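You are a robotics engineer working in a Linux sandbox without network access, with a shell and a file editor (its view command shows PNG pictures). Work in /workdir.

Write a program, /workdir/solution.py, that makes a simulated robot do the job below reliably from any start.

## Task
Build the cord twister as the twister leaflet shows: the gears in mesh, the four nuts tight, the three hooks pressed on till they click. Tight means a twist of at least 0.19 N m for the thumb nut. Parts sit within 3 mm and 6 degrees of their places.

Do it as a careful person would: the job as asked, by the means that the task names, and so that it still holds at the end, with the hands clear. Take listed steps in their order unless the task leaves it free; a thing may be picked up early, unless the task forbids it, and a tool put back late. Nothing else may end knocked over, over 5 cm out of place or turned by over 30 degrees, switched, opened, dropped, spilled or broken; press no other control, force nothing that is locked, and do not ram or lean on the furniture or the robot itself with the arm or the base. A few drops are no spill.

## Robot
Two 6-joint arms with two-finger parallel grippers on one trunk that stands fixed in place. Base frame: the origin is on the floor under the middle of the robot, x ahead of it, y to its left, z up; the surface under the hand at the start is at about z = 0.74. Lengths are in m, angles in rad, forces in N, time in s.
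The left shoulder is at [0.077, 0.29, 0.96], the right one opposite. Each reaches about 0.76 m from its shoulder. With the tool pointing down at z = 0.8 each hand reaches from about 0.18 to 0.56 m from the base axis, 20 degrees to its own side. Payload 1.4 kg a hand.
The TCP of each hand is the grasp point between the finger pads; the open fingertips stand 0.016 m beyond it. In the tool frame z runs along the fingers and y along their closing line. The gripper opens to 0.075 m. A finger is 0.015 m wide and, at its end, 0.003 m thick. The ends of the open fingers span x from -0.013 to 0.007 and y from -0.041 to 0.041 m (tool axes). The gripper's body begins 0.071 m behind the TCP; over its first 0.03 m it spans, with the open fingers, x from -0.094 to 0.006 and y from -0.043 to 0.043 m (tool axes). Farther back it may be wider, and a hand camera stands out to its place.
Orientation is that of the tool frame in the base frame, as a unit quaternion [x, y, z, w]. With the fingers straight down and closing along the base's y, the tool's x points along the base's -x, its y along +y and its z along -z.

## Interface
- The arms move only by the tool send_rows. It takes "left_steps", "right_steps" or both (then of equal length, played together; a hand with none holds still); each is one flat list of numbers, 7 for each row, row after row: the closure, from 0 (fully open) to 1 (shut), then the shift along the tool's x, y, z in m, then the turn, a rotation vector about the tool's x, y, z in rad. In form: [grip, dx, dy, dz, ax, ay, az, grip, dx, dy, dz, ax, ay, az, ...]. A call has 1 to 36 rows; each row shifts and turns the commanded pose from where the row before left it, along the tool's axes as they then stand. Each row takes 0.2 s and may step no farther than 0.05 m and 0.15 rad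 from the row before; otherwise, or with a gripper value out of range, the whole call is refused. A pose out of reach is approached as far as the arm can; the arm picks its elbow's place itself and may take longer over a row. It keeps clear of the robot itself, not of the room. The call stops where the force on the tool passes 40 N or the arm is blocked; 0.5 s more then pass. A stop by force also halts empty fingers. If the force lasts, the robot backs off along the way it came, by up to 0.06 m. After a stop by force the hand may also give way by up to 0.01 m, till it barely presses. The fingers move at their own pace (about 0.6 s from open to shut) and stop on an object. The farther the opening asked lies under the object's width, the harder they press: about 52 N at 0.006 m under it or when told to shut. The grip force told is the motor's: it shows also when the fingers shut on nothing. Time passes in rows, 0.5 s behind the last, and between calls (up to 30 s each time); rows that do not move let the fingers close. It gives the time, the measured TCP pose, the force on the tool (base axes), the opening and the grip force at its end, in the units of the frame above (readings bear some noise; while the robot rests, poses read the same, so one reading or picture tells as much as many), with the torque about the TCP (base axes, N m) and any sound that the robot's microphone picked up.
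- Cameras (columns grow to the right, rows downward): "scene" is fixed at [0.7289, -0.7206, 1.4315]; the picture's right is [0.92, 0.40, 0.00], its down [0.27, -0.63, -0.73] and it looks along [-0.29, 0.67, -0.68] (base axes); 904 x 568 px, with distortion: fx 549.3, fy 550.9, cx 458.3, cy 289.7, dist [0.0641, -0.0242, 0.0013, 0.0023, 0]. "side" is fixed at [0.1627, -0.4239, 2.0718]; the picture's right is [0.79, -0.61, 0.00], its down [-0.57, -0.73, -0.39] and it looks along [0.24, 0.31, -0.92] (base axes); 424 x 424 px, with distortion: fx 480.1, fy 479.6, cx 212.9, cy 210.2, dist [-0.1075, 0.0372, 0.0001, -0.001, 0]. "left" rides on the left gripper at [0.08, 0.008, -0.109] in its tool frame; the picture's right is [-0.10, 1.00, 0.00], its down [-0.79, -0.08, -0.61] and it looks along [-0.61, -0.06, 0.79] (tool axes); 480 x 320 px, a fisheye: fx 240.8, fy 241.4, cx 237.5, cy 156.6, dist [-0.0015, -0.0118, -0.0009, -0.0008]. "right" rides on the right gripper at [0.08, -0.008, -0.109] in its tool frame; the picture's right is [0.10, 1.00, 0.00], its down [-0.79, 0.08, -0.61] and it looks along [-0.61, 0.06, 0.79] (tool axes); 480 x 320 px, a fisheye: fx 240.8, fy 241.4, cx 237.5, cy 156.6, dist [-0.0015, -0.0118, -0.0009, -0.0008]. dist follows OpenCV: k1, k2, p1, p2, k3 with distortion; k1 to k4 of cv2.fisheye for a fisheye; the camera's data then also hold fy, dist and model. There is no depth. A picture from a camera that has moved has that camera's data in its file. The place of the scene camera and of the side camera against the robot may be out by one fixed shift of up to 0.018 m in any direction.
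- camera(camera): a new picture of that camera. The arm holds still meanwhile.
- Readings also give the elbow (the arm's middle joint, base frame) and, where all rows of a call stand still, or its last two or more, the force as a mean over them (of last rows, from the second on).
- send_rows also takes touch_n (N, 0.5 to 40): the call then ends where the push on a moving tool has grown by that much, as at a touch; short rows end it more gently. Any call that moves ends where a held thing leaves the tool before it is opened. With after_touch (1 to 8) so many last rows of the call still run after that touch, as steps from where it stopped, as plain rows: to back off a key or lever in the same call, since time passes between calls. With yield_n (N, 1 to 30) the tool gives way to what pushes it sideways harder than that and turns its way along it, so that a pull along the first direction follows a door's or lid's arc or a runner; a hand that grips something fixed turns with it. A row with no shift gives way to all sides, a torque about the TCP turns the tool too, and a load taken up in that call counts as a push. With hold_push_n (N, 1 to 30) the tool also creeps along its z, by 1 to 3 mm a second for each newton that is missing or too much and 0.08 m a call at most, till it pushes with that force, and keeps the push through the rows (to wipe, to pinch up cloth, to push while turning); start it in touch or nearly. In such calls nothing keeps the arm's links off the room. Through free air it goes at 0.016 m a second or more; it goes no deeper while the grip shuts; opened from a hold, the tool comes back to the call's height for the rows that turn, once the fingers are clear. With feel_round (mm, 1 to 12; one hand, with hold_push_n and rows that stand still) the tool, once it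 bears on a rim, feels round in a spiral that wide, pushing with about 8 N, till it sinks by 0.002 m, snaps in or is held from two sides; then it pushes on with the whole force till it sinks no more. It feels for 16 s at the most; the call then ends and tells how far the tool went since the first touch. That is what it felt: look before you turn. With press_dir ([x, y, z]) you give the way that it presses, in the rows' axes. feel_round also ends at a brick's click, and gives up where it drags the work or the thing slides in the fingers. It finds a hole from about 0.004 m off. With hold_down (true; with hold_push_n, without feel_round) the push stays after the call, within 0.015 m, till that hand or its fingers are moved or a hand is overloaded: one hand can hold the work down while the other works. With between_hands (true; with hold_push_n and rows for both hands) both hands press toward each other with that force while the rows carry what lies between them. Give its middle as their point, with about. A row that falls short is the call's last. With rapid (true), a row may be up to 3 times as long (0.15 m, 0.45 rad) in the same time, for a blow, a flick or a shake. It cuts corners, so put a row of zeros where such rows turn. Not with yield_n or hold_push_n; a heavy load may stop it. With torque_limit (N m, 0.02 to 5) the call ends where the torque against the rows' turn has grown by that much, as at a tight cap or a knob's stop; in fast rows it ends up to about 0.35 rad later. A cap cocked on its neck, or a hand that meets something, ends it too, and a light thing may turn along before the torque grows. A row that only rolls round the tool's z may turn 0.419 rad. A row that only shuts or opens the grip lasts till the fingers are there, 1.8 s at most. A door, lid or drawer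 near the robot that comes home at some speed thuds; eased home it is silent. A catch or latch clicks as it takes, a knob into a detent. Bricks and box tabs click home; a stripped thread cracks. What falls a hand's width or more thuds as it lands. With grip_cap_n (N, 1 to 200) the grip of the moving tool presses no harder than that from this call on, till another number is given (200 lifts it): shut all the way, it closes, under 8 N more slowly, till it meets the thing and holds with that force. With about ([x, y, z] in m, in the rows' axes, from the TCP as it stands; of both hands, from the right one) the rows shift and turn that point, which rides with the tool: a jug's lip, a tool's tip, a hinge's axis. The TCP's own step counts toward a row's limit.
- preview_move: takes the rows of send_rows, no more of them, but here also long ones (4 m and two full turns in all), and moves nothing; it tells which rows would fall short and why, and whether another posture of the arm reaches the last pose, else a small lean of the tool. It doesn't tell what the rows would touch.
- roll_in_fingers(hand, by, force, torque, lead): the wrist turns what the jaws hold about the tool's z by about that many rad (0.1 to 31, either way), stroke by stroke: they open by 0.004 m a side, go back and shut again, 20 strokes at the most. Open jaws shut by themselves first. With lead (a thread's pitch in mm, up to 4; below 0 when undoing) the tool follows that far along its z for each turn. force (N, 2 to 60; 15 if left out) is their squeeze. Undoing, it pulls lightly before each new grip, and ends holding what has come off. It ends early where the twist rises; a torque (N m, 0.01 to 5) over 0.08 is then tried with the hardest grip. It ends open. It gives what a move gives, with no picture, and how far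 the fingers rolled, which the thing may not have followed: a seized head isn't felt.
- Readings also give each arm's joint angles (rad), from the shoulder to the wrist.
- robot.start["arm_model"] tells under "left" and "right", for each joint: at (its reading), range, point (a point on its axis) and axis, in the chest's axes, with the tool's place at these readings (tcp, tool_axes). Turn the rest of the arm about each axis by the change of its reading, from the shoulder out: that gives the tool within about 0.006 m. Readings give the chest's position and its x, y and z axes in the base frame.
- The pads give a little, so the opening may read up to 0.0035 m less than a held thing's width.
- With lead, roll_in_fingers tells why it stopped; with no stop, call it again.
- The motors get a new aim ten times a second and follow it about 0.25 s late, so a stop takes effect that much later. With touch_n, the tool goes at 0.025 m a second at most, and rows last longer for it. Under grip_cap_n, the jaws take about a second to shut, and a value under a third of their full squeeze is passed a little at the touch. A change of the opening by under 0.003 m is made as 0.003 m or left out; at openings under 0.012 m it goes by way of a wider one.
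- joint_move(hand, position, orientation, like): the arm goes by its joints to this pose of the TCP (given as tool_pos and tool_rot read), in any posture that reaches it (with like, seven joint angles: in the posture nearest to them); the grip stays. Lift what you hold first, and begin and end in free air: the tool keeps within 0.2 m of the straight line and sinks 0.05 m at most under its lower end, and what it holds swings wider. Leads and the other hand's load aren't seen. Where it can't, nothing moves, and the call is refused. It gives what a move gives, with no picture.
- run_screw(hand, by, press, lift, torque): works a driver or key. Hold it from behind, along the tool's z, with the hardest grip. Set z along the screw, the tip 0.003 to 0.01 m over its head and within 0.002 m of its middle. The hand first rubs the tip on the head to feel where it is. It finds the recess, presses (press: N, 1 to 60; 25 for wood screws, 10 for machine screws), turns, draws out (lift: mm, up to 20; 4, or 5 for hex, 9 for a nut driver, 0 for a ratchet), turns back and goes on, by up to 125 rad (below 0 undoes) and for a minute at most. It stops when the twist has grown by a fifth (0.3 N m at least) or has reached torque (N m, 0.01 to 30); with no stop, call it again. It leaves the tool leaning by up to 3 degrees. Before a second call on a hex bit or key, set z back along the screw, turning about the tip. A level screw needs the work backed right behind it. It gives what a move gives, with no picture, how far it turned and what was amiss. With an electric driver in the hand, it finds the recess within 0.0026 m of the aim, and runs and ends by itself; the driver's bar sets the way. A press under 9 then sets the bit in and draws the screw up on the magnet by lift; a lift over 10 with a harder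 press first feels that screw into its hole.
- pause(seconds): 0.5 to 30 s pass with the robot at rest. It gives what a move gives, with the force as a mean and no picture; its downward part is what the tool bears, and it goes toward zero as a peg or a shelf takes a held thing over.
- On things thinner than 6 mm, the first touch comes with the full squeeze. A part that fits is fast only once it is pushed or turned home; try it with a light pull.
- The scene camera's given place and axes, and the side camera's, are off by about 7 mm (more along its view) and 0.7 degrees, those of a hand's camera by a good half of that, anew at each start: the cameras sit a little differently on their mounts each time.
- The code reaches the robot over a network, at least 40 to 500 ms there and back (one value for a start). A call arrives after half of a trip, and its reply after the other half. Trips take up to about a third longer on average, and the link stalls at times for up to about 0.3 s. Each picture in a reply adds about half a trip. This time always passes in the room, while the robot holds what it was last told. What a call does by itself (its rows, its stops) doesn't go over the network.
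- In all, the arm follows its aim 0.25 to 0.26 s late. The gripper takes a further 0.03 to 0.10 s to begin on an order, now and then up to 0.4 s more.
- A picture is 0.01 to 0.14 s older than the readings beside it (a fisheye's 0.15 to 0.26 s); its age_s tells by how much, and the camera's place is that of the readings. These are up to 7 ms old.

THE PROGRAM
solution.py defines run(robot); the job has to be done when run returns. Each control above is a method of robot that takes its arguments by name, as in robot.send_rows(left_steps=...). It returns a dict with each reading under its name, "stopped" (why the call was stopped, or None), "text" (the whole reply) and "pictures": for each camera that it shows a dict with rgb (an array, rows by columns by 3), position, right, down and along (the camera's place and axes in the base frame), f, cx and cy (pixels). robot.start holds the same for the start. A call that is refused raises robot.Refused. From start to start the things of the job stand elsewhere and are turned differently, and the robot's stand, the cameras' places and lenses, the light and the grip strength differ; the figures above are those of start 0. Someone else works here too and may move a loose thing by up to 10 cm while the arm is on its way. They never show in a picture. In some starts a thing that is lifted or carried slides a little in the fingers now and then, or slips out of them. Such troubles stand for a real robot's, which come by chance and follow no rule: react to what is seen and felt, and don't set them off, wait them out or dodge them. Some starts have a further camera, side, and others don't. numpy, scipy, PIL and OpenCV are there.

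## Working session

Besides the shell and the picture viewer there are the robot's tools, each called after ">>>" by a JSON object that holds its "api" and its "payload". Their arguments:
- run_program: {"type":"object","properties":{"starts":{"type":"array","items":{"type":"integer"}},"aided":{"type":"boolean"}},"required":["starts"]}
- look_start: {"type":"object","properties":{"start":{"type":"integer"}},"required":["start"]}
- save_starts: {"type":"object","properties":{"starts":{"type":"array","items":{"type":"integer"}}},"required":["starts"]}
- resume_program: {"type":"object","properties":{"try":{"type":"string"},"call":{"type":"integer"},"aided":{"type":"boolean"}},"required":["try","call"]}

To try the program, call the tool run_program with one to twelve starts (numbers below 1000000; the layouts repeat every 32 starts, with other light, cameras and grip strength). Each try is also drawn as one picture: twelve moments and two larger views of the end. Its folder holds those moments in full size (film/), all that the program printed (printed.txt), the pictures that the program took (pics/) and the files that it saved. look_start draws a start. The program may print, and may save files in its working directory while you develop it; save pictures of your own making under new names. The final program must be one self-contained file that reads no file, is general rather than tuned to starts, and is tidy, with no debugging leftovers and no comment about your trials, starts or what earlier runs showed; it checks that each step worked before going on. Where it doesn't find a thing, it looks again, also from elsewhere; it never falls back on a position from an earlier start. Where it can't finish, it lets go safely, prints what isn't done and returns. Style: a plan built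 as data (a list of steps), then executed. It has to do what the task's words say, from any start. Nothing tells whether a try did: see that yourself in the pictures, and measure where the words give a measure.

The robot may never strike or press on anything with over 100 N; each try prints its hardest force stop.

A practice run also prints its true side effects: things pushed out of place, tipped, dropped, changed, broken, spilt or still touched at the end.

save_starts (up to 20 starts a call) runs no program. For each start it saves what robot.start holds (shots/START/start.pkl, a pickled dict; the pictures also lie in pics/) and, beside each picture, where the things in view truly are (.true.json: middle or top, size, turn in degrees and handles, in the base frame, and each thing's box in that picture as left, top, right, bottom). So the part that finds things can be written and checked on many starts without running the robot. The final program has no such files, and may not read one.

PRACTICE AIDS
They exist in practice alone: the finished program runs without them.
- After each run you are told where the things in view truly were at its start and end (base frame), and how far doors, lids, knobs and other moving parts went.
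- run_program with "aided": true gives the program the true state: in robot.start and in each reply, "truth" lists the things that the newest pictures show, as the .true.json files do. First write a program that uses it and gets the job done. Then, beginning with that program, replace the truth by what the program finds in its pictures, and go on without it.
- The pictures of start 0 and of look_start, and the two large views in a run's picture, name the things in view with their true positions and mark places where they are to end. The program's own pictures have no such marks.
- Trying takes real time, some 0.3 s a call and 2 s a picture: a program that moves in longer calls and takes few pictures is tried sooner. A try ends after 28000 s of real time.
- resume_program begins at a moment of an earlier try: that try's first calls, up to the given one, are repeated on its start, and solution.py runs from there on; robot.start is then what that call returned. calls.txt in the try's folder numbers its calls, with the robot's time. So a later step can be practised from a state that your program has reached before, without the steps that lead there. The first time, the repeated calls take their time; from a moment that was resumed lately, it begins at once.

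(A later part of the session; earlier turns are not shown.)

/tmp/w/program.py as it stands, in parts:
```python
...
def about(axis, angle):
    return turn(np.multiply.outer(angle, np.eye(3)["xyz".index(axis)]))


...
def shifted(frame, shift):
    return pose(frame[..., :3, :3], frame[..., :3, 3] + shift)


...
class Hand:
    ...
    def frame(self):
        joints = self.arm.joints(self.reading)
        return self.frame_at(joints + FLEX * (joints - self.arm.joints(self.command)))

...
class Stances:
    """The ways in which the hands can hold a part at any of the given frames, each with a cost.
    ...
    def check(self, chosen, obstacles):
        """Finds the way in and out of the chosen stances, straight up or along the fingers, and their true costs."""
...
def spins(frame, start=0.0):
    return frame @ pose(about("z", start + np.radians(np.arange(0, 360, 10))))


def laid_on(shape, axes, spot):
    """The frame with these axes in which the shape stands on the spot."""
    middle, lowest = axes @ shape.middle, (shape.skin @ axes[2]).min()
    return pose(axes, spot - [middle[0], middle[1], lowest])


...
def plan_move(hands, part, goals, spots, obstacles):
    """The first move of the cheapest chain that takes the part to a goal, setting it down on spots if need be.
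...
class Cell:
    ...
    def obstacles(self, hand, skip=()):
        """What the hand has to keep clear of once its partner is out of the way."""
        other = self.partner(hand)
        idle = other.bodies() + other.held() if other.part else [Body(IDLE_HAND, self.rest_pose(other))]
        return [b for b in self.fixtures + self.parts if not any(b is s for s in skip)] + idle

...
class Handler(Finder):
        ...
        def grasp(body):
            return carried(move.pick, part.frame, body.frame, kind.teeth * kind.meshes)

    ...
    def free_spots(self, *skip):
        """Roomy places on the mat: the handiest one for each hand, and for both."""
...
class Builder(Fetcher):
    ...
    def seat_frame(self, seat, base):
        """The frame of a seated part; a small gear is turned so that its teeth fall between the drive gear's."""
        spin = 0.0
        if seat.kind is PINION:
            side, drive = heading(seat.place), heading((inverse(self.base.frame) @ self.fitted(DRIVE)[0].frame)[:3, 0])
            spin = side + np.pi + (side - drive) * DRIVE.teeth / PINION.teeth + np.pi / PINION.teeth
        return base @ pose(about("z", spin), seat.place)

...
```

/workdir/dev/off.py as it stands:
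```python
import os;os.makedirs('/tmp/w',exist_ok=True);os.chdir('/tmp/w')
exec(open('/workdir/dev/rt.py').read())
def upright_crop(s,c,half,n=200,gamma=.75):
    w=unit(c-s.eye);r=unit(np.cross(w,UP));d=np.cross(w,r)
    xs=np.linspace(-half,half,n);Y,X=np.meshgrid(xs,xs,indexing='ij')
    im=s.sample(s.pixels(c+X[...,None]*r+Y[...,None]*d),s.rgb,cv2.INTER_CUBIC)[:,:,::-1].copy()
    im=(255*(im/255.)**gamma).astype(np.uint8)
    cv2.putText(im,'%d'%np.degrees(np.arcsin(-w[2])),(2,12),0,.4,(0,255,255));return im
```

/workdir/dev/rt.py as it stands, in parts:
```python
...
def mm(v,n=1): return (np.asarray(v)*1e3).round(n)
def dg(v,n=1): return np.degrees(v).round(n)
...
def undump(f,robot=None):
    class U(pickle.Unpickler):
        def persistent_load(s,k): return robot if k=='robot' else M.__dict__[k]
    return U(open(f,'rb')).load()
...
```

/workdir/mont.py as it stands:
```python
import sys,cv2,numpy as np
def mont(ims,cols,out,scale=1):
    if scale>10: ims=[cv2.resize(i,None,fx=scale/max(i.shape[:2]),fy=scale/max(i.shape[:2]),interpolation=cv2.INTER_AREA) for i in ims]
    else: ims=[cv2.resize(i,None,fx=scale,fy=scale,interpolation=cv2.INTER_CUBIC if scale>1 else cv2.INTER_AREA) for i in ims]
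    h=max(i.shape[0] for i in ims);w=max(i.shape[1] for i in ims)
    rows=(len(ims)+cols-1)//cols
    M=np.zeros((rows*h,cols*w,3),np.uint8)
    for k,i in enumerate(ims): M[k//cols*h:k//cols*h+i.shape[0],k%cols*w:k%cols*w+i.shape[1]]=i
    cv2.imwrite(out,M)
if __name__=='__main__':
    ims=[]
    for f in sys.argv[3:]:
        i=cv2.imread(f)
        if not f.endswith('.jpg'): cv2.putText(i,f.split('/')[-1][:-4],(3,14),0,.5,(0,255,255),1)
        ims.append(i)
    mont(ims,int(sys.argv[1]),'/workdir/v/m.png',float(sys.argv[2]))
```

View /workdir/v/m.png

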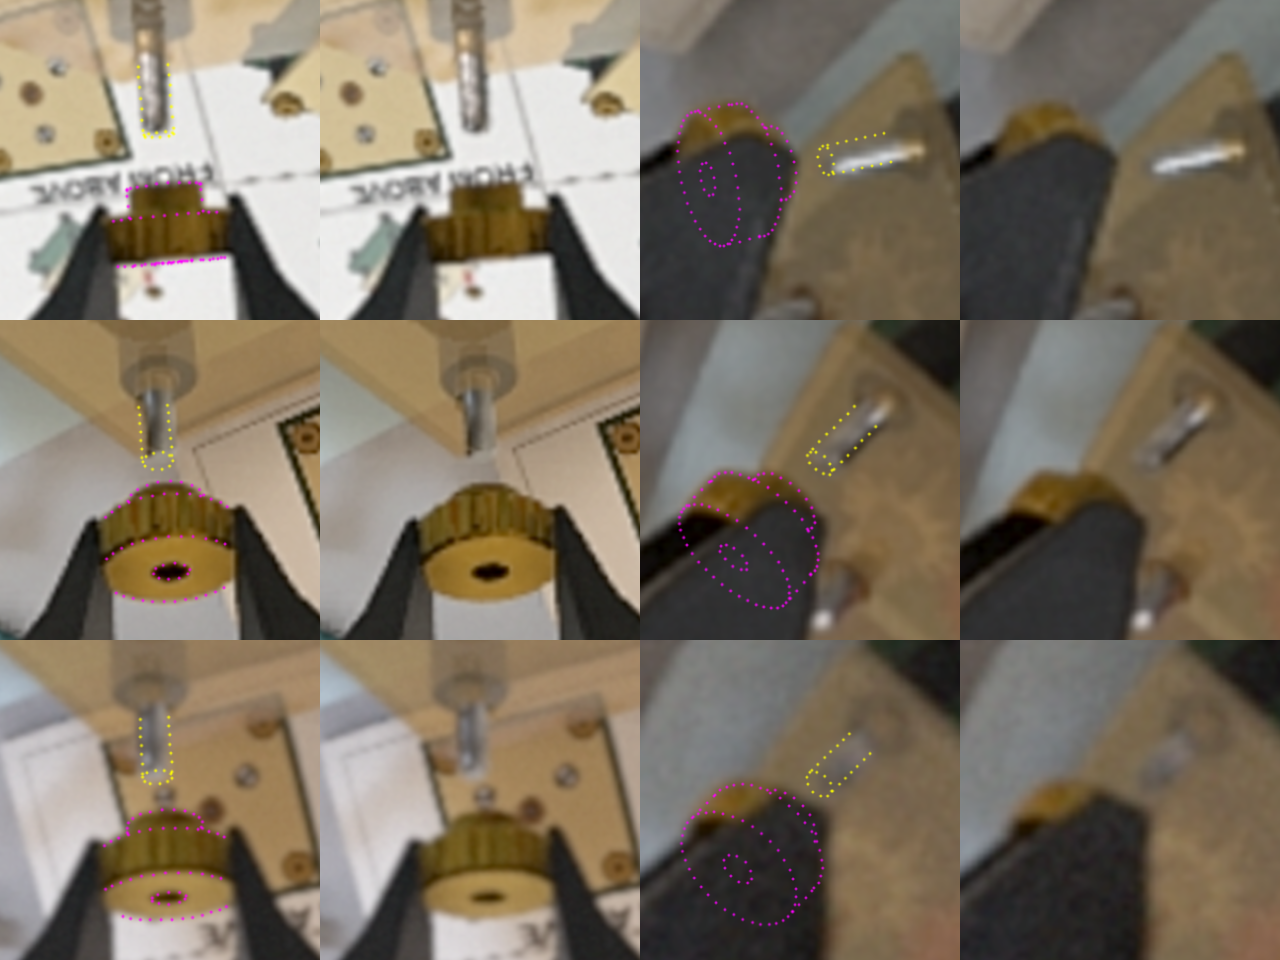

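```bash
cd /workdir && cat dev/taps.py; for s in 36 40 43 44 48 49 52 57 58 61 63; do echo "== $s"; grep -E "TAP thumb|SLID|ENTER|WATCH|PLAN thumb" runs/035_start$s/log.txt | sed 's/  */ /g; s/\[ /[/g; s/ \]/]/g' | awk '/PLAN thumb/{n=0;on=1;hand=$0;sub(/.*-> /,"",hand);next} /TAP thumb/{n++;tap=$0;next} /ENTER/{en=$0;next} /SLID True/{if(n>0&&tap!=""){sub(/.*free/,"",tap);sub(/.*ENTER True/,"",en);print n-1,substr(hand,1,5),tap,"|",en; tap=""}}' ; done | cut -c1-170
```

```text
import re,sys,glob,collections
for d in sorted(glob.glob('/workdir/runs/%s_*'%sys.argv[1])):
    L=open(d+'/log.txt').read().split('\n');out=[];cur=None
    for l in L:
        if l.startswith('== checkpoint'): cur=None
        m=re.match(r'  TAP (.*?) (IN|blocked) .*tilt (-?\d+)',l)
        if m:
            if cur is None or abs(cur[1]-int(m[3]))>4: cur=[m[1].split()[-1][:3] if 'drive' not in m[1] else 'DRV',int(m[3]),''];out.append(cur)
            cur[2]+='i' if m[2]=='IN' else 'b'
        elif cur is not None:
            if l.startswith('  ENTER False'): cur[2]+='x'
            elif l.startswith('  SLID'): cur[2]+='+' if 'True' in l else '-'
            elif l.startswith('  CLICK'): cur[2]+='+' if 'True' in l else 'J'
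    print(d.split('/')[-1],' '.join(f'{k}{t}:{s}' if s!='i+' else f'{k[0]}{t}' for k,t,s in out))
== 36
2 left   [-0.2 0.5 0.1] [-0.2 -0. 0.1] end [-0.2 -0. -3.4] tilt 47 |  [-3. 0.3 -9.]mm [0.1 0.7 0.]deg F [1.2 -0.5 -0.7]
0 right  [-0.1 0.6 2.6] [-0.1 0.2 0.1] end [-0.9 0.5 -9.] tilt 54 |  [-0.9 0.5 -7.5]mm [-0.1 0.3 0.4]deg F [0.6 1.5 -0.3]
0 left   [0.6 -0.3 2.2] [0. -0.2 -0.] end [-0.4 -0.1 -6.2] tilt 10 |  [-0.4 -0.1 -4.7]mm [-0.1 -0.1 -0.1]deg F [0.5 -1.3 -0.1]
0 right  [0.3 0.1 -0.9] [-0.2 0.2 -0.] end [-0.8 0.5 -8.7] tilt 36 |  [-0.8 0.5 -7.2]mm [-0.2 0.3 -0.]deg F [1. 0. -1.2]
== 40
4 left   [0. -0. 0.3] [0.1 -0.1 -0.1] end [-0.5 -0.5 -6.3] tilt -40 |  [-0.5 -0.5 -4.8]mm [-0.4 0.4 -0.3]deg F [-0.9 -0.5 0.]
10 left   [-0.7 0.8 -0.3] [-0. 0.2 0.1] end [0.2 0.9 -8.4] tilt 37 |  [0.2 0.9 -6.9]mm [-0.1 0.1 0.1]deg F [0.7 -1.2 0.]
4 left   [-0.1 0.1 -0.3] [0.1 0.8 0.1] end [-1.4 -1.1 -7.5] tilt 36 |  [-1.4 -1.1 -6.]mm [0. 0.8 -0.2]deg F [-0.3 0.3 0.2]
0 right  [0.3 0. 0.3] [0.1 -0. 0.] end [-0.3 1. -7.4] tilt 26 |  [-0.3 1. -5.9]mm [0.1 -0.1 0.]deg F [0.7 0.5 0.2]
== 43
2 left   [-0.3 -0.4 0.5] [-0.1 0.4 -0.1] end [0.5 0.6 -7.2] tilt 49 |  [0.5 0.6 -5.7]mm [-0.1 0.3 -0.]deg F [0.2 0. -0.7]
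== 44
0 left   [0.2 0.2 -0.8] [0.2 -0. 0.4] end [0.1 0.5 -7.1] tilt 21 |  [0.1 0.5 -5.6]mm [0.3 -0. 0.4]deg F [1.4 -0.3 -0.1]
0 right  [0.6 0.6 0.] [-0.3 0.6 0.1] end [-0.5 -0.3 -6.2] tilt 25 |  [-0.5 -0.3 -4.7]mm [-0.4 0.7 0.1]deg F [1.7 1.1 -0.5]
1 left   [-0.3 0. 1.] [0.4 0.6 0.1] end [0.1 -0.4 -6.2] tilt 1 |  [0.1 -0.4 -4.7]mm [0.4 0.8 0.1]deg F [-0.8 0. -0.9]
== 48
0 left   [-0.1 -0.2 0.4] [-0.1 0.1 0.1] end [0.2 0.3 -6.] tilt 0 |  [0.2 0.3 -4.5]mm [-0.1 0.1 0.1]deg F [1.2 -0.2 0.4]
0 right  [0.1 0.2 -0.5] [0.2 -0.1 -0.2] end [0.5 0.4 -7.7] tilt 47 |  [0.5 0.4 -6.2]mm [0.3 -0.1 -0.1]deg F [0.1 0.5 1.1]
0 left   [0.2 0.3 -0.3] [0.3 0.1 -0.3] end [1.4 -0.7 -6.8] tilt 1 |  [1.4 -0.7 -5.3]mm [0.3 -0. -0.4]deg F [0.4 -0.2 -0.5]
2 left   [0.5 0.3 0.8] [0.3 0.4 0.3] end [-0.2 0.5 -3.4] tilt 33 |  [-0.2 2.2 -5.2]mm [0.5 0.5 0.]deg F [-0.7 -0.9 -0.8]
== 49
2 left   [-0.1 0.1 0.] [0. -0.2 -0.2] end [0.4 0.6 -2.7] tilt 43 |  [-0.8 2. -5.7]mm [0.6 0.1 -0.1]deg F [0.9 0. 0.5]
1 right  [0. -0.1 -0.7] [0. 0. -0.1] end [0.7 0.7 -7.2] tilt 37 |  [0.7 0.7 -5.7]mm [0.3 -0.3 0.1]deg F [0.1 0.8 1.]
0 left   [0.2 0.4 0.3] [-0. -0.3 0.] end [-0.1 0.4 -5.2] tilt 10 |  [1.9 -1.3 -7.4]mm [-0.2 -0.4 0.4]deg F [-1.6 0.7 -1.1]
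2 right  [0.1 -0.1 -0.1] [-0.3 0.4 0.1] end [1. 0.9 -6.8] tilt 15 |  [1. 0.9 -5.3]mm [-0.1 0.2 0.1]deg F [-0.8 0.2 -0.6]
== 52
4 left   [0.4 -1. -0.5] [0. 0.1 -0.3] end [0.5 -0.6 -6.2] tilt 50 |  [0.5 -0.6 -4.7]mm [0.1 0.1 -0.1]deg F [0.4 0.4 0.1]
2 right  [-0.3 -0.4 -0.6] [-0.1 0.1 -0.1] end [-0.6 0.5 -3.8] tilt 42 |  [-2.2 0.8 -9.6]mm [-0.2 1. -0.]deg F [-1.2 -0.1 4.4]
0 left   [0.1 0.5 -0.4] [0.3 0.2 -0.3] end [-0.4 1. -7.8] tilt 0 |  [-0.4 1. -6.3]mm [0.3 0.2 -0.3]deg F [0.1 -0.2 0.]
0 right  [0.5 0.3 1.6] [-0.1 -0. -0.1] end [-1. 0. -3.5] tilt 20 |  [-0.3 1.6 -9.7]mm [0. 0. 0.3]deg F [1.5 1.4 1.1]
== 57
1 left   [-0.2 0.1 -0.1] [0.2 0.5 0.4] end [-0.7 0.3 -6.5] tilt 30 |  [-0.7 0.3 -5.]mm [0.2 0.7 0.3]deg F [0.7 -0.6 -0.7]
1 left   [0.6 0.3 -0.3] [0.2 -0. -0.] end [0.8 -0.1 -3.2] tilt 40 |  [-2.2 -1.8 -6.]mm [-0. 0.3 0.2]deg F [1.6 -1.2 -0.8]
2 left   [0.2 0. -0.7] [-0.1 -0.2 0.2] end [-0.6 0.5 -6.4] tilt 20 |  [-0.6 0.5 -4.9]mm [-0. -0. 0.]deg F [-0.9 -0.1 -0.7]
0 right  [0.3 -0. 1.5] [-0.3 -0.1 0.1] end [-0.3 -0.1 -6.6] tilt 19 |  [-0.3 -0.1 -5.1]mm [-0.3 0. 0.1]deg F [-0.1 0.4 -0.5]
== 58
2 left   [0.2 0.2 0.9] [-0.1 0.1 0.2] end [0.1 -0.6 -3.5] tilt 47 |  [-1.6 -0.3 -8.8]mm [0.1 0.1 0.1]deg F [-2.2 0.6 -1.7]
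8 left   [-0.1 -0.6 -0.4] [0.2 0.3 0.1] end [0. -0.7 -6.7] tilt 56 |  [0. -0.7 -5.2]mm [0.2 0.3 0.1]deg F [-0.4 0.4 -0.4]
0 right  [0.8 0.7 2.8] [0.4 -0.5 -0.1] end [1.3 0.2 -6.1] tilt 55 |  [1.3 0.2 -4.6]mm [0.5 -0.6 -0.3]deg F [2.2 1.9 -0.8]
4 right  [0.5 0. -0.3] [-0.4 0.3 0.3] end [0.1 0.1 -4.3] tilt 41 |  [-1. -0.9 -10.1]mm [-0.4 0.7 0.3]deg F [-0.2 0. 2.6]
== 61
4 left   [0.1 -0.7 0.] [0. 0.1 0.2] end [-0.5 -0.5 -9.7] tilt 19 |  [-0.5 -0.5 -8.2]mm [-0.1 0.1 0.1]deg F [1.1 0.3 -0.3]
8 left   [0.6 -0.3 2.1] [0.2 0. 0.] end [-0.9 0.5 -2.6] tilt 31 |  [0.6 -1.6 -8.9]mm [-0.3 -0.3 0.7]deg F [1.1 -0.6 -1.]
0 right  [-0.1 -0.6 0.3] [-0.4 0.4 -0.2] end [0.5 -0.2 -8.] tilt 30 |  [0.5 -0.2 -6.5]mm [-0.4 0.5 -0.2]deg F [0.6 0. 0.4]
0 right  [0.1 0.1 1.2] [0.2 -0. -0.1] end [0.2 0. -7.3] tilt 10 |  [0.2 0. -5.8]mm [0.2 -0.2 0.1]deg F [0.4 1.4 0.]
== 63
5 left   [-1.2 0.4 1.5] [-0.2 0.1 -0.1] end [0.2 1.1 -4.1] tilt 46 |  [-1. 1.6 -9.4]mm [-0.2 0.9 0.4]deg F [-2.3 0.7 -1.]
4 left   [0.9 -0.3 -0.8] [-0. -0.2 -0.1] end [2.1 -1.7 -2.9] tilt 52 |  [-2.1 0.2 -6.6]mm [0.3 0. -0.1]deg F [1.3 -0.6 0.]
0 right  [0.4 0.6 -0.9] [-0.3 -0.1 -0.] end [0.9 1.5 -7.9] tilt 36 |  [0.9 1.5 -6.4]mm [0. -0.1 0.1]deg F [-2.3 -1.3 -1.1]
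0 right  [0.2 0.7 0.7] [-0.3 -0.2 0.3] end [0.3 0.5 -4.2] tilt 21 |  [1.5 2.7 -9.5]mm [0.2 -0.1 0.2]deg F [-2.5 -2. -0.4]
```

```bash
cd /workdir && cat src/n_push.py src/g_space.py
```

```text
# ---------------------------------------------------------------- parts that cannot be gripped where they lie

TILE = 6 * MM
STRETCHES = np.array([10, 20, 30, 45, 60, 75, 90, 105, 120]) * MM


class Ways:
    """How long the way is for a pushed part, from each tile of the bench to a roomy place within easy reach."""

    def __init__(self, cell, part):
        self.base = cell.base
        x, y = np.meshgrid(*[np.arange(low, high, TILE) for low, high in BENCH.T], indexing="ij")
        points = apply(cell.base.frame, np.dstack([x, y, 0 * x]))
        level, radius = apply(part.frame, part.shape.skin)[:, 2].min(), 9 * MM

        def room(size):
            """How far a ball of this size on the part's level could be shifted, if it touches something."""
            centres = points * [1, 1, 0] + (level + size + 3 * MM) * UP
            return np.min([body.distance(centres) for body in cell.fixtures[2:3] + cell.others(part)], 0) - size

        far = np.min([np.linalg.norm((points - hand.arm.root)[..., :2], axis=-1) for hand in cell.hands], 0)
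        near_part = np.linalg.norm((points - part.middle)[..., :2], axis=-1) < 2 * TILE
        self.free = ((room(radius) > 0) | near_part) & (x > BENCH[0, 0] + 20 * MM)
        toll = (1 + (np.maximum(far - 0.6, 0) / 0.06) ** 2 + (room(22 * MM) < 0) + 3 * (room(radius) < 0)
                + (bench_level(cell.base, points) < min(level - 4 * MM, MAT_LEVEL)) + 100 * ~self.free) * TILE
        self.length = np.where((far < 0.55) & (room(45 * MM) > 2.9 * MM) & (x > MAT.low[0] + 25 * MM), 0, 99.0)
        for _ in range(150):
            around = np.pad(self.length, 1, constant_values=99)
            for i, j in itertools.product(range(3), repeat=2):
                onward = around[i:i + len(x), j:j + len(x.T)] + toll * np.hypot(i - 1, j - 1)
                self.length = np.minimum(self.length, onward)

    def gains(self, start, way):
        """By how much each of the stretches from the start shortens the way; nothing beyond an obstacle."""
        local = apply(inverse(self.base.frame), start + np.outer(np.r_[0, STRETCHES], way))[:, :2]
        tiles = np.clip((local - BENCH[0]) / TILE, 0, np.array(self.free.shape) - 1).T
        length = map_coordinates(self.length, tiles, order=1)
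        return (length[0] - length[1:]) * np.cumprod(self.free[tuple(tiles.round().astype(int))][1:])


def pushing_poses(hand, gap, part, way, height):
    """Tool poses that put a fingertip at the height behind the part, and the widths of the finger's front there."""
    sway, tilt, roll = grid(*map(np.radians, (range(-60, 61, 12), range(0, 76, 3), range(-120, 121, 12))))
    axes = tool_axes(heading(part.middle - hand.arm.root) + sway, tilt) @ about("z", roll)
    balls = hand_balls(gap)[hand_balls(gap)[:, 2] > -25 * MM]
    axes = axes[(hand.margin(pose(axes, part.middle - 16 * MM * axes[:, :, 2])) > -0.15)]
    frame = np.array([way, np.cross(UP, way), UP])
    ahead, aside, up = np.moveaxis(frame @ axes @ balls[:, :3].T, 1, 0)
    ahead, up = ahead + balls[:, 3], up - balls[:, 3]
    tip, skin = up.argmin(1), (apply(part.frame, part.shape.skin) - part.middle) @ frame.T
    rise = up - up.min(1, keepdims=True) + height - part.middle[2]
    low = (rise < skin[:, 2].max()) & (abs(balls[:, 1] - balls[tip, 1:2]) < 30 * MM)
    foremost = np.where(low, ahead, -1).max(1)
    front = low & (ahead > foremost[:, None] - 2.5 * MM) & (rise < height - part.middle[2] + 12 * MM)
    left, right = np.where(front, aside, -1).max(1), np.where(front, aside, 1).min(1)
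    places = np.c_[skin[:, 0].min() - RUN_UP - foremost, -(left + right) / 2, height - part.middle[2] - up.min(1)]
    tools = pose(axes, part.middle + places @ frame)
    good = front.any(1) & (balls[tip, 2] > 12 * MM) & (lowest_point(hand.balls(gap), tools) > height - 0.1 * MM)
    return tools[good], (left - right)[good]


RUN_UP = 5 * MM


def plan_push(cell, part):
    """The push that brings the part on the most: the hand, its gap and first pose, and the shift. None if none does."""
    ways, extent = Ways(cell, part), apply(part.frame, part.shape.skin)[:, 2]
    heights = [height for height in extent.min() + np.array([3.5, 10.5, 22]) * MM if height < extent.max() - 3 * MM]
    headings = [(ways.gains(part.middle, way), way) for way in about("z", np.radians(np.arange(0, 360, 15)))[:, :, 0]]
    best = (1 * MM, None)
    for gains, way in sorted(headings, key=lambda entry: -entry[0].max()):
        for height, hand, gap in itertools.product(heights, cell.hands, (0, OPENING)):
            worth = 1 - 25 * (height - heights[0])
            if 0.75 * worth * gains.max() < best[0]:
                continue
            tools, fronts = pushing_poses(hand, gap, part, way, height)
            merit = worth * np.clip(0.4 + fronts / (16 * MM), 0, 1) / (1 + hand.staleness(tools))
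            balls, bodies = hand.balls(gap), cell.obstacles(hand, [part])
            ease, alive = np.ones(len(tools)), np.arange(len(tools))

            def sift(shift, bodies, balls=balls):
                """Those of the poses that are still worth trying after they have been tested at the shift."""
                frames = shifted(tools[alive], shift)
                ease[alive] = np.minimum(ease[alive], np.interp(hand.margin(frames), [0.02, 0.021, 0.3], [0, 0.7, 1]))
                kept = merit[alive] * ease[alive] * gains.max() > best[0]
                room = clearance(balls, frames[kept], bodies) / MM if kept.any() else []
                ease[alive[kept]] = np.minimum(ease[alive[kept]], np.interp(room, [-2, -1.9, 2, 3.4], [0, 0.15, 0.6, 1]))
                return alive[merit[alive] * ease[alive] * gains.max() > best[0]]

            alive = sift(0 * UP, bodies, balls[::7])
            alive = alive[np.argsort(-(merit * ease)[alive])[:300]]
            for rise in (0, 15 * MM, HOVER):
                alive = sift(rise * UP, bodies + [part])
            for stretch, gain in zip(STRETCHES[:gains.argmax() + 1], gains):
                alive = alive[fronts[alive] > (stretch - 45 * MM) / 7]
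                alive = sift((stretch + RUN_UP) * way, bodies)
                for k in alive[np.argsort(-(merit * ease)[alive])[:1]]:
                    best = max(best, (merit[k] * ease[k] * gain, (hand, gap, tools[k], stretch * way)), key=lambda b: b[0])
    return best[1]


class Fetcher(Handler):
    """Brings parts out of places where the fingers cannot get round them."""

    def push(self, part):
        """Pushes the part some way toward a better place with a fingertip. Tells whether there was such a push."""
        found = plan_push(self, part)
        if found is None:
            return False
        hand, hand.gap, start, shift = found
        hand.tried.append(start)
        self.travel(hand, shifted(start, HOVER * UP), rest=3)
        seen, score, _ = track(part, hand.look(), self.others(part))
        if score > LEAST_FIT and np.linalg.norm(seen.middle - part.middle) < 8 * MM:
            start = shifted(start, seen.middle - part.middle)
        part.unsure, hand.exit = True, hand.aim
        hand.go([start], rest=2, stride=8 * MM)
        hand.settle(start, 1.5 * MM, 1)
        hand.go([shifted(hand.aim, shift + RUN_UP * unit(shift))], rest=3, stride=5 * MM)
        part.frame = shifted(part.frame, shift)
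        hand.exit = hand.within_reach(shifted(hand.aim, HOVER * UP - RUN_UP * unit(shift)))
        hand.withdraw()
        self.look_anew(part)
        return True

    def grip_on(self, part, bodies):
        """A move that takes the part where it lies, among the fixtures and the bodies."""
        idle = {hand: self.obstacles(hand, self.parts) for hand in self.hands}
        return plan_move(self.hands, part, [(part.frame, 0)], [], lambda hand: idle[hand] + bodies)

    def gather(self):
        """Fetches the parts that the finished twister would put out of reach, as far as that can be done now."""
        twister, left = Body(TWISTER, self.base.frame), []
        for _ in range(30):
            shaded = (part for part in self.parts if part.kind not in (LID, PINION) and part not in left
                      and apply(inverse(self.base.frame), part.middle)[0] > 0)
            part = next((part for part in shaded if not is_easy(self.grip_on(part, [twister]))), None)
            if part is None:
                return
            move = self.grip_on(part, [other for other in self.parts if other is not part])
            if not is_easy(move) and self.push(part):
                continue
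            if move is None:
                left.append(part)
                continue
            move.hand.tried.append(move.pick)
            self.pick(part, move)
            self.put_away(move.hand)
            self.look_anew(part)


def is_easy(move):
    return move is not None and move.cost < 6

# ---------------------------------------------------------------- free space

def between(start, goal, count):
    return nudged(start, np.linspace(0, 1, count + 1)[:, None] * difference(goal, start))


def lengths(path, place, spin):
    """The lengths of a path's pieces, in units of place metres or spin radians, whichever is more."""
    steps = difference(path[1:], path[:-1])
    return np.maximum(np.linalg.norm(steps[:, :3], axis=1) / place, np.linalg.norm(steps[:, 3:], axis=1) / spin)


def clearance(balls, frames, bodies):
    """For each frame, the least gap between the balls that ride on it and the bodies."""
    points = apply(frames, balls[:, :3])
    low, high = points.min((0, 1)), points.max((0, 1))
    least = np.full(len(frames), 0.05)
    for body in bodies:
        if np.linalg.norm(body.middle - np.clip(body.middle, low, high)) < body.shape.radius + 0.1:
            near = body.distance(frames[:, :3, 3], 0.35) < 0.35
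            gaps = body.distance(points[near], 0.1) - balls[:, 3]
            least[near] = np.minimum(least[near], gaps.min(1, initial=1))
    return least


def route(hand, start, goal, bodies, least_level, room=20 * MM):
    """Waypoints from start to goal that keep the hand and its load off the bodies; None if there are none."""
    balls = hand.balls(max(hand.gap, hand.width), hand.load)

    def allowed(frames):
        return np.clip(hand.joints(frames), hand.arm.low, hand.arm.high)

    def raised(frames, level):
        lift = np.maximum(level - lowest_point(balls, frames), 0)
        return hand.frame_at(allowed(shifted(frames, np.outer(lift, UP))))

    short = np.linalg.norm(goal[:2, 3] - start[:2, 3]) < 40 * MM
    options = []
    for level in [0] * int(short) + list(np.arange(least_level, 0.97, 0.025)):
        first, last = allowed(raised(np.array([start, goal]), level))
        middle = raised(hand.frame_at(np.linspace(first, last, 3 + int(abs(last - first).max() / 0.025))), level)
        rise, sink = (between(a, b, 1 + int(lengths(np.array([a, b]), 8 * MM, 0.04)[0]))
                      for a, b in ((start, middle[0]), (middle[-1], goal)))
        path = np.concatenate([rise[:-1], middle, sink[1:]])
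        gaps = clearance(balls, path, bodies)
        way = np.r_[0, np.cumsum(lengths(path, 1, 10))]
        lack = np.minimum(room, np.minimum(gaps[0] + 0.1 * way, gaps[-1] + 0.1 * (way[-1] - way))) - gaps
        if lack.max() < 2 * MM:
            return paced(path, gaps)
        if gaps[len(rise) - 1:].min() > min(gaps[-1], 4 * MM) - 2 * MM:
            options.append((lack[len(rise) - 1:].max() + 0.02 * level, path, gaps))
    return paced(*min(options, key=lambda option: option[0])[1:]) if options else None


def paced(path, gaps):
    """Waypoints along the path, one for each row: the closer to something, the slower."""
    beats = np.r_[0, np.cumsum(lengths(path, np.clip(gaps[1:], 0.012, 0.043), 0.135))]
    at = np.interp(np.linspace(0, beats[-1], 2 + int(beats[-1])), beats, np.arange(len(path)))[1:]
    piece = np.minimum(at.astype(int), len(path) - 2)
    return nudged(path[piece], (at - piece)[:, None] * difference(path[piece + 1], path[piece]))


def viewpoints(hand, target, distances, rolls=(-80, -40, 0, 40, 80), sides=(0,)):
    """Reachable tool poses that put the target in the camera's view, with the lines of sight and their lengths."""
    sway, tilt, roll, lean, side, distance = grid(*map(np.radians, (range(-60, 61, 15), range(-20, 61, 10), rolls,
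                                                                   (14, 21), sides)), distances)
    axes = tool_axes(heading(target - hand.arm.root) + sway, tilt) @ about("z", roll)
    sights = (axes @ unit(np.c_[-np.tan(lean), np.tan(side), np.ones(len(lean))])[..., None])[..., 0]
    frames = pose(axes, target - distance[:, None] * sights - axes @ hand.mount[:3, 3])
    reached = hand.margin(frames) > 0.08
    return frames[reached], sights[reached], distance[reached]


def view_costs(sights, distances, elevation):
    return distances / 0.07 + abs(np.arcsin(-sights[:, 2]) - elevation) / (14 * DEG)


def lowest_point(balls, frames):
    return (frames[:, 2, 3:] + frames[:, 2, :3] @ balls[:, :3].T - balls[:, 3]).min(1)
```

```bash
cd /workdir && grep -nE "PUSH|!!!|IDENT.*hook|PLAN hook" runs/035_start61/log.txt | sed 's/  */ /g' | cut -c1-190 | head -24; echo; awk '/== checkpoint 15/{p=1} p' runs/035_start44/log.txt | sed 's/  */ /g' | cut -c1-190 | head -70
```

```text
167: IDENT ov[36, 37] hook at [520. 199. 755.] asked [505. 206. 756.] sc 0.59 tilt 90.0 head -16.0 5.3s TRUE [-6. -0. 1.] tilt 90 yaw -106.0
172: IDENT ov[38, 39] hook at [403. 199. 755.] asked [387. 202. 756.] sc 0.62 tilt 91.0 head 7.0 4.5s TRUE [-5. 0. 1.] tilt 90 yaw -82.0
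177: IDENT ov[40, 41] hook at [527. 392. 746.] asked [531. 395. 748.] sc 0.27 tilt 92.0 head 18.0 4.8s TRUE [33. 58. 3.] tilt 90 yaw -87.0
180: IDENT ov[42, 43, 44] hook at [517. 391. 750.] asked [527. 392. 748.] sc 0.24 tilt 93.0 head 2.0 6.0s TRUE [43. 59. -1.] tilt 90 yaw -87.0
185: IDENT ov[45, 46] hook at [637. 368. 757.] asked [619. 391. 748.] sc 0.43 tilt 55.0 head -7.0 3.5s TRUE [-77. 82. -8.] tilt 90 yaw -87.0
188: IDENT ov[47, 48, 49] hook at [651. 349. 746.] asked [637. 368. 748.] sc 0.52 tilt 74.0 head -107.0 5.3s TRUE [-91. 101. 3.] tilt 90 yaw -87.0
190: PLAN hook at [520. 199. 756.] spots 0 0.1s -> None
191: PLAN hook at [520. 199. 756.] spots 0 0.2s -> None
192: PUSH hook at [ 23. 135. -21.] 2s left gap 0 tilt 9.0 q [-15. 60. 62. 51. 2. 45.] by [-87. -23. 0.]
204: IDENT ov[51, 52] hook at [424. 156. 767.] asked [433. 176. 756.] sc 0.24 tilt 89.0 head 92.0 4.5s TRUE [-26. 43. -11.] tilt 90 yaw -82.0
207: IDENT ov[53, 54, 55] hook at [434. 133. 763.] asked [424. 156. 756.] sc 0.36 tilt 87.0 head 1.0 5.8s TRUE [38. 59. -6.] tilt 90 yaw 6.0
222: IDENT ov[56, 57] hook at [482. 195. 752.] asked [481. 194. 756.] sc 0.57 tilt 92.0 head -79.0 4.0s TRUE [-10. -3. 5.] tilt 90 yaw 6.0
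223: PLAN hook at [651. 349. 754.] spots 0 0.1s -> None
224: PLAN hook at [651. 349. 754.] spots 0 0.1s -> None
225: PUSH hook at [155. 284. -24.] 2s None
1247: PLAN hook at [482. 195. 757.] spots 0 0.4s -> None
1248: PLAN hook at [403. 199. 756.] spots 0 0.4s -> None
1249: PLAN hook at [651. 349. 754.] spots 0 0.6s -> None
1250: PLAN hook at [482. 195. 757.] spots 1 1.2s -> left cost 6.2 w 17 tilt 10>10 final False to [307. 15. 756.]
1282: IDENT ov[171, 172] hook at [323. 0. 755.] asked [321. 0. 756.] sc 0.62 tilt 91.0 head -39.0 3.1s TRUE [-5. 2. 2.] tilt 90 yaw 49.0
1283: PLAN hook at [403. 199. 756.] spots 0 0.3s -> None
1284: PLAN hook at [323. -0. 757.] spots 0 0.2s -> left cost 1.5 w 17 tilt -10>80 final True to [538. 65. 821.]
1338: PLAN hook at [403. 199. 756.] spots 0 0.4s -> None
1339: PLAN hook at [651. 349. 754.] spots 0 0.6s -> None

== checkpoint 15 call 890 set nut 4 on real 1649 cpu 127 MB 487
 PLAN thumb nut at [414. 108. 759.] spots 0 0.0s -> None
 PLAN thumb nut at [414. 108. 759.] spots 1 2.5s -> None
 PUSH thumb nut at [-76. 93. -19.] 1s left gap 0 tilt 33.0 q [-13. 47. 96. 24. -32. -24.] by [-60. 0. 0.]
#891 t=1502.3 send_rows r 22 p=[ 284.1 -420. 981.7] F=[-0.9, 0.0, -0.1] T=[0.02, 0.02, 0.01] w=34.4 g=0.1 
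!!! set nut 4 on: the left hand finds no free way
#892 t=1503.5 send_rows l 1 {'grip_cap_n': 200} p=[426.9 60.7 876.6] F=[-0.2, 0.1, 0.7] T=[0.0, 0.01, 0.01] w=48.2 g=0.1 
 PLAN thumb nut at [414. 108. 759.] spots 0 0.0s -> None
 PLAN thumb nut at [414. 108. 759.] spots 1 2.5s -> None
 PUSH thumb nut at [-76. 93. -19.] 1s left gap 0.075 tilt 33.0 q [-23. 28. 125. 2. -26. 47.] by [-65. -38. 0.]
#893 t=1510.7 send_rows l 12 p=[391.6 108. 810. ] F=[-0.3, -0.4, 0.1] T=[-0.04, -0.03, 0.03] w=75.1 g=0.1 
#894 camera left
 track153 NUT sc 0.72 sh 1.00 moved [-1.8 -1.7 -0.9]mm [-1.7 0.8 -0.2]deg sd [0.4 1.4 0.9] at [411.7 109. 764.6]
#895 t=1513.3 send_rows l 7 p=[389.4 105.7 773.7] F=[-0.3, 0.4, 1.1] T=[0.02, -0.02, -0.01] w=75.1 g=0.1 
#896 t=1514.7 send_rows l 3 p=[390.2 106.9 772.9] F=[-1.2, 0.1, 1.5] T=[0.01, -0.01, 0.01] w=75.1 g=0.1 
#897 t=1519.4 send_rows l 20 p=[325.8 63.4 775.3] F=[1.4, 1.2, 1.1] T=[0.0, 0.0, 0.0] w=75.1 g=0.2 
#898 t=1521.8 send_rows l 8 p=[322.8 67.7 807.1] F=[-0.5, -0.5, -0.4] T=[0.0, -0.01, -0.02] w=75.1 g=0.0 
#899 t=1524.7 send_rows l 10 p=[364.8 36.7 849.9] F=[-0.4, 0.4, 0.0] T=[-0.01, 0.01, 0.02] w=75.1 g=0.2 
#900 camera left
#901 t=1529.0 send_rows l 15 p=[332.5 7.6 858. ] F=[0.1, 0.5, 0.8] T=[0.02, -0.01, -0.03] w=75.1 g=0.1 
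#902 camera left
 IDENT ov[154, 155] thumb nut at [351. 84. 753.] asked [349. 71. 756.] sc 0.73 tilt 179.0 head -177.0 1.9s TRUE [1. 1. 2.] tilt 180 yaw -11.0
 PLAN thumb nut at [351. 84. 755.] spots 0 0.0s -> None
 PLAN thumb nut at [351. 84. 755.] spots 1 0.1s -> None
 PUSH thumb nut at [-139. 68. -23.] 0s None
!!! set nut 4 on: no hand can bring a thumb nut to its place
 PLAN thumb nut at [351. 84. 755.] spots 0 0.0s -> None
 PLAN thumb nut at [351. 84. 755.] spots 1 0.1s -> None
 PUSH thumb nut at [-139. 68. -23.] 0s None
!!! set nut 4 on: no hand can bring a thumb nut to its place
 PLAN thumb nut at [351. 84. 755.] spots 0 0.0s -> None
 PLAN thumb nut at [351. 84. 755.] spots 1 0.1s -> None
 PUSH thumb nut at [-139. 68. -23.] 0s None
!!! set nut 4 on: no hand can bring a thumb nut to its place
 PLAN thumb nut at [351. 84. 755.] spots 0 0.0s -> None
 PLAN thumb nut at [351. 84. 755.] spots 1 0.1s -> None
 PUSH thumb nut at [-139. 68. -23.] 0s None
!!! set nut 4 on: no hand can bring a thumb nut to its place
 PLAN thumb nut at [351. 84. 755.] spots 0 0.0s -> None
 PLAN thumb nut at [351. 84. 755.] spots 1 0.1s -> None
 PUSH thumb nut at [-139. 68. -23.] 0s None
!!! set nut 4 on: no hand can bring a thumb nut to its place
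== checkpoint 15e call 902
#903 t=1536.2 send_rows l 14 p=[284.4 430.2 978.1] F=[0.3, 0.8, -1.0] T=[-0.02, 0.03, 0.01] w=75.1 g=0.0 
#904 t=1537.3 send_rows r 2 p=[ 284.3 -420.1 981.8] F=[1.0, -0.2, 0.1] T=[-0.01, -0.02, -0.01] w=34.4 g=0.0 
```

```bash
cd /workdir && cd runs/035_start61/ov && python /workdir/mont.py 5 260 036.jpg 038.jpg 040.jpg 045.jpg 046.jpg 047.jpg 048.jpg 049.jpg 056.jpg 057.jpg; cd /workdir; cat > dev/t62.py <<'EOF'
exec(open('/workdir/dev/off.py').read())
c=undump('/workdir/runs/035_start44/cp_15e.pkl')
p=[p for p in c.parts if p.kind is THUMB_NUT and not p.seat][0]
print(mm(p.middle),p.frame[:3,2],[mm(s,0) for s in c.free_spots(p)],[h.arm.root for h in c.hands])
seat=c.plan[0][2];goal=shifted(c.seat_frame(seat,c.base.frame),seat.thread*UP)
for x in (.3,.35,.4,.45):
  for y in (-.25,-.1,.05,.25):
    s=np.array([x,y,MAT_LEVEL]);m=plan_move(c.hands,p,[(goal,0)],[s],lambda h:c.obstacles(h,[p]))
    print(x,y,m and (m.hand.side,round(m.cost,1),dg(np.arccos(m.goal[2,2]),0)),end='; ')
  print()
EOF
python dev/t62.py
```

```text
[350.7  83.7 754.9] [-0. -0. -1.] [array([314., -11., 748.])] [array([0.0597, 0.3   , 0.9601]), array([ 0.0597, -0.3   ,  0.9601])]
0.3 -0.25 None; 0.3 -0.1 None; 0.3 0.05 None; 0.3 0.25 None; 
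0.35 -0.25 None; 0.35 -0.1 None; 0.35 0.05 None; 0.35 0.25 None; 
0.4 -0.25 None; 0.4 -0.1 None; 0.4 0.05 None; 0.4 0.25 None; 
0.45 -0.25 None; 0.45 -0.1 None; 0.45 0.05 None; 0.45 0.25 None; 
```

View /workdir/v/m.png

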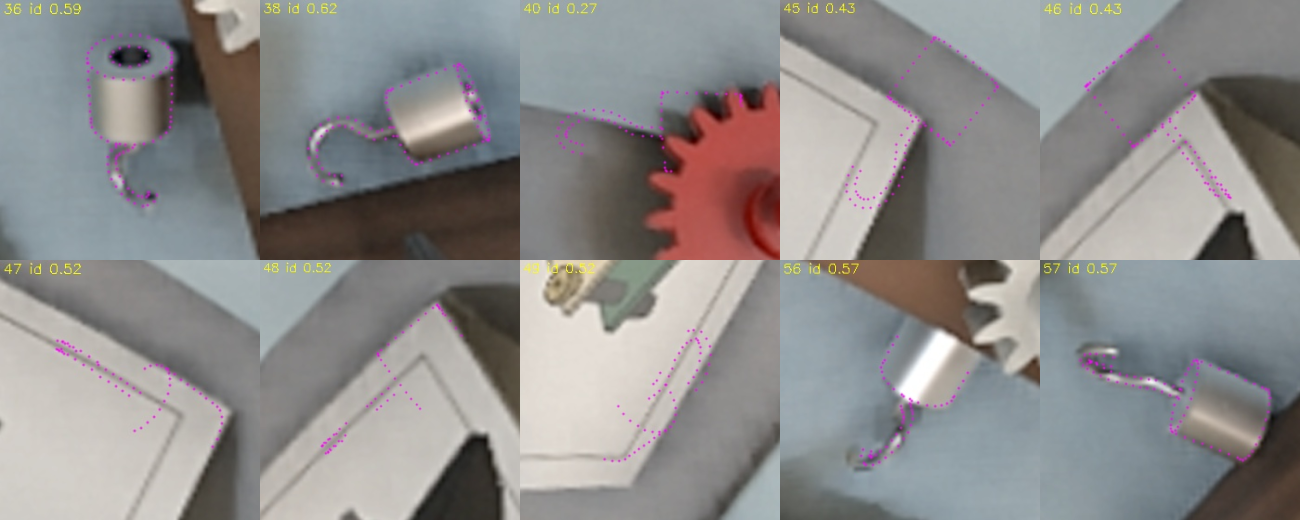

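```bash
cd /workdir && cat > dev/t62.py <<'EOF'
exec(open('/workdir/dev/off.py').read())
c=undump('/workdir/runs/035_start44/cp_15e.pkl')
p=[p for p in c.parts if p.kind is THUMB_NUT and not p.seat][0]
seat=c.plan[0][2];goal=shifted(c.seat_frame(seat,c.base.frame),seat.thread*UP)
print([mm(q.middle,0) for q in c.parts if not q.seat])
for x in (.3,.35,.4,.45):
  for y in (-.28,-.2,-.1,.0,.25):
    s=np.array([x,y,MAT_LEVEL]);p.frame=shifted(p.frame,(s-p.middle)*[1,1,0]);m=plan_move(c.hands,p,[(goal,0)],[s],lambda h:c.obstacles(h,[p]))
    print(x,y,m and (m.hand.side,round(m.cost,1),dg(np.arccos(m.goal[2,2]),0)),end='; ')
  print()
G=THUMB_NUT.grasps;t=np.degrees(np.arctan2(-G[:,2,0],-G[:,2,2]));print(np.unique(t.round()))
EOF
python dev/t62.py; cat dev/t57.py; ls runs/03[3-5]*/id/*.pkl | wc -l
```

```text
[array([466., 240., 757.]), array([355., 318., 756.]), array([345., 262., 756.]), array([351.,  84., 755.])]
0.3 -0.28 None; 0.3 -0.2 None; 0.3 -0.1 None; 0.3 0.0 None; 0.3 0.25 None; 
0.35 -0.28 None; 0.35 -0.2 None; 0.35 -0.1 None; 0.35 0.0 None; 0.35 0.25 None; 
0.4 -0.28 None; 0.4 -0.2 None; 0.4 -0.1 None; 0.4 0.0 None; 0.4 0.25 None; 
0.45 -0.28 None; 0.45 -0.2 None; 0.45 -0.1 None; 0.45 0.0 None; 0.45 0.25 None; 
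[-180. -175. -170. -165. -160. -155. -150. -145. -140. -135. -130. -125. -120. -115. -110. -105. -100.  -95.  -90.  -85.  -80.  -75.  -70.  -65.  -60.  -55.  -50.  -45.  -40.  -35.  -30.  -25.  -20.
  -15.  -10.   -5.    0.    5.   10.   15.   20.   25.   30.   35.   40.   45.   50.   55.   60.   65.   70.   75.   80.   85.   90.   95.  100.  105.  110.  115.  120.  125.  130.  135.  140.  145.
  150.  155.  160.  165.  170.  175.]
import re,glob,collections,numpy as np
S=collections.defaultdict(list)
for lg in sorted(glob.glob('/workdir/runs/03[34]_*/log.txt')):
    R=[]
    for l in open(lg):
        m=re.match(r'  IDENT ov\[(\d+),.*\] (.*?) at .* sc (\S+) tilt (\S+) .*TRUE \[(.*)\] tilt (\d+)',l)
        if m: R.append((m[2],float(m[3]),np.array(m[5].split(),float),lg.split('/')[3][4:]+':'+m[1],float(m[4]),float(m[6])))
    if not R: continue
    off=np.median([r[2] for r in R if r[1]>.55],0)
    for k,sc,d,n,t,tt in R:
        ok=np.linalg.norm(d-off)<13 and (abs(t-tt)<20 or k=='spacer')
        S[k,ok].append((sc,n))
for k in sorted(S):
    v=sorted(S[k],reverse=not k[1]);print(k,len(v),' '.join(f'{a}({b[5:]})' for a,b in v[:9]),'med',np.median([a for a,_ in v]))
735
```

```bash
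cd /workdir && cat > dev/t63.py <<'EOF'
exec(open('/workdir/dev/off.py').read())
c=undump('/workdir/runs/035_start44/cp_15e.pkl')
p=[p for p in c.parts if p.kind is THUMB_NUT and not p.seat][0]
seat=c.plan[0][2];goal=shifted(c.seat_frame(seat,c.base.frame),seat.thread*UP)
G=THUMB_NUT.grasps;T=np.degrees(np.arctan2(-G[:,2,0],-G[:,2,2])).round().astype(int)
def rng(t):
    t=np.unique(t);
    if not len(t): return '-'
    b=np.flatnonzero(np.diff(t)>5);return ' '.join(f'{a}..{z}' for a,z in zip(np.r_[t[0],t[b+1]],np.r_[t[b],t[-1]]))
def feas(frames):
    s=Stances(c.hands,THUMB_NUT,np.array(frames),G,THUMB_NUT.widths)
    a=rng(T[s.grasp])
    for ch in np.array_split(np.arange(len(s.cost)),1+len(s.cost)//300):
        if len(ch): s.check(ch,lambda h:c.obstacles(h,[p]))
    return a+'  | checked '+rng(T[s.grasp[np.isfinite(s.cost)]])
for spot in ([.314,-.011,MAT_LEVEL],[.36,-.2,MAT_LEVEL],[.45,-.25,MAT_LEVEL]):
  print(spot)
  for t in (180,135,120,110,100,90,65,50,46,12,0):
    print('  ',t,feas([laid_on(NUT,about('z',y*DEG)@about('y',sg*t*DEG),np.array(spot)) for y in range(0,360,40) for sg in (1,-1)]))
print('goal',feas(spins(goal)))
EOF
python dev/t63.py
```

```text
[0.314, -0.011, 0.748]
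   180 -180..-170 175..175  | checked -180..-170 175..175
   135 -180..-80 95..175  | checked -180..-80 95..175
   120 -160..-65 80..175  | checked -155..-65 80..175
   110 -150..-55 70..165  | checked -145..-55 70..165
   100 -140..-45 60..155  | checked -135..-45 60..155
   90 -130..-35 50..145  | checked -125..-35 50..145
   65 -105..-10 25..120  | checked -100..-10 25..120
   50 -90..105  | checked -85..105
   46 -90..100  | checked -85..100
   12 -55..65  | checked -50..65
   0 -40..55  | checked -35..55
[0.36, -0.2, 0.748]
   180 -180..-170 175..175  | checked -180..-170 175..175
   135 -180..-80 95..175  | checked -180..-80 95..175
   120 -160..-65 80..175  | checked -160..-65 80..175
   110 -150..-55 70..165  | checked -150..-55 70..165
   100 -140..-45 60..155  | checked -140..-45 60..155
   90 -130..-35 50..145  | checked -130..-35 50..145
   65 -105..-10 25..120  | checked -105..-10 25..120
   50 -90..105  | checked -90..105
   46 -90..100  | checked -90..100
   12 -55..65  | checked -55..65
   0 -40..55  | checked -40..55
[0.45, -0.25, 0.748]
   180 -180..-170 175..175  | checked -170..-170
   135 -180..-80 95..175  | checked -180..-170 -145..-80 95..95 130..175
   120 -160..-65 80..175  | checked -135..-65 80..80 110..175
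   110 -150..-55 70..165  | checked -125..-55 70..70 100..165
   100 -140..-45 60..155  | checked -115..-45 60..60 95..155
   90 -130..-35 50..145  | checked -105..-35 50..50 85..145
   65 -105..-10 25..120  | checked -80..-10 25..25 60..120
   50 -90..105  | checked -65..10 50..105
   46 -90..100  | checked -60..10 50..100
   12 -55..65  | checked -20..65
   0 -40..55  | checked -5..55
goal -40..80  | checked -40..80
```

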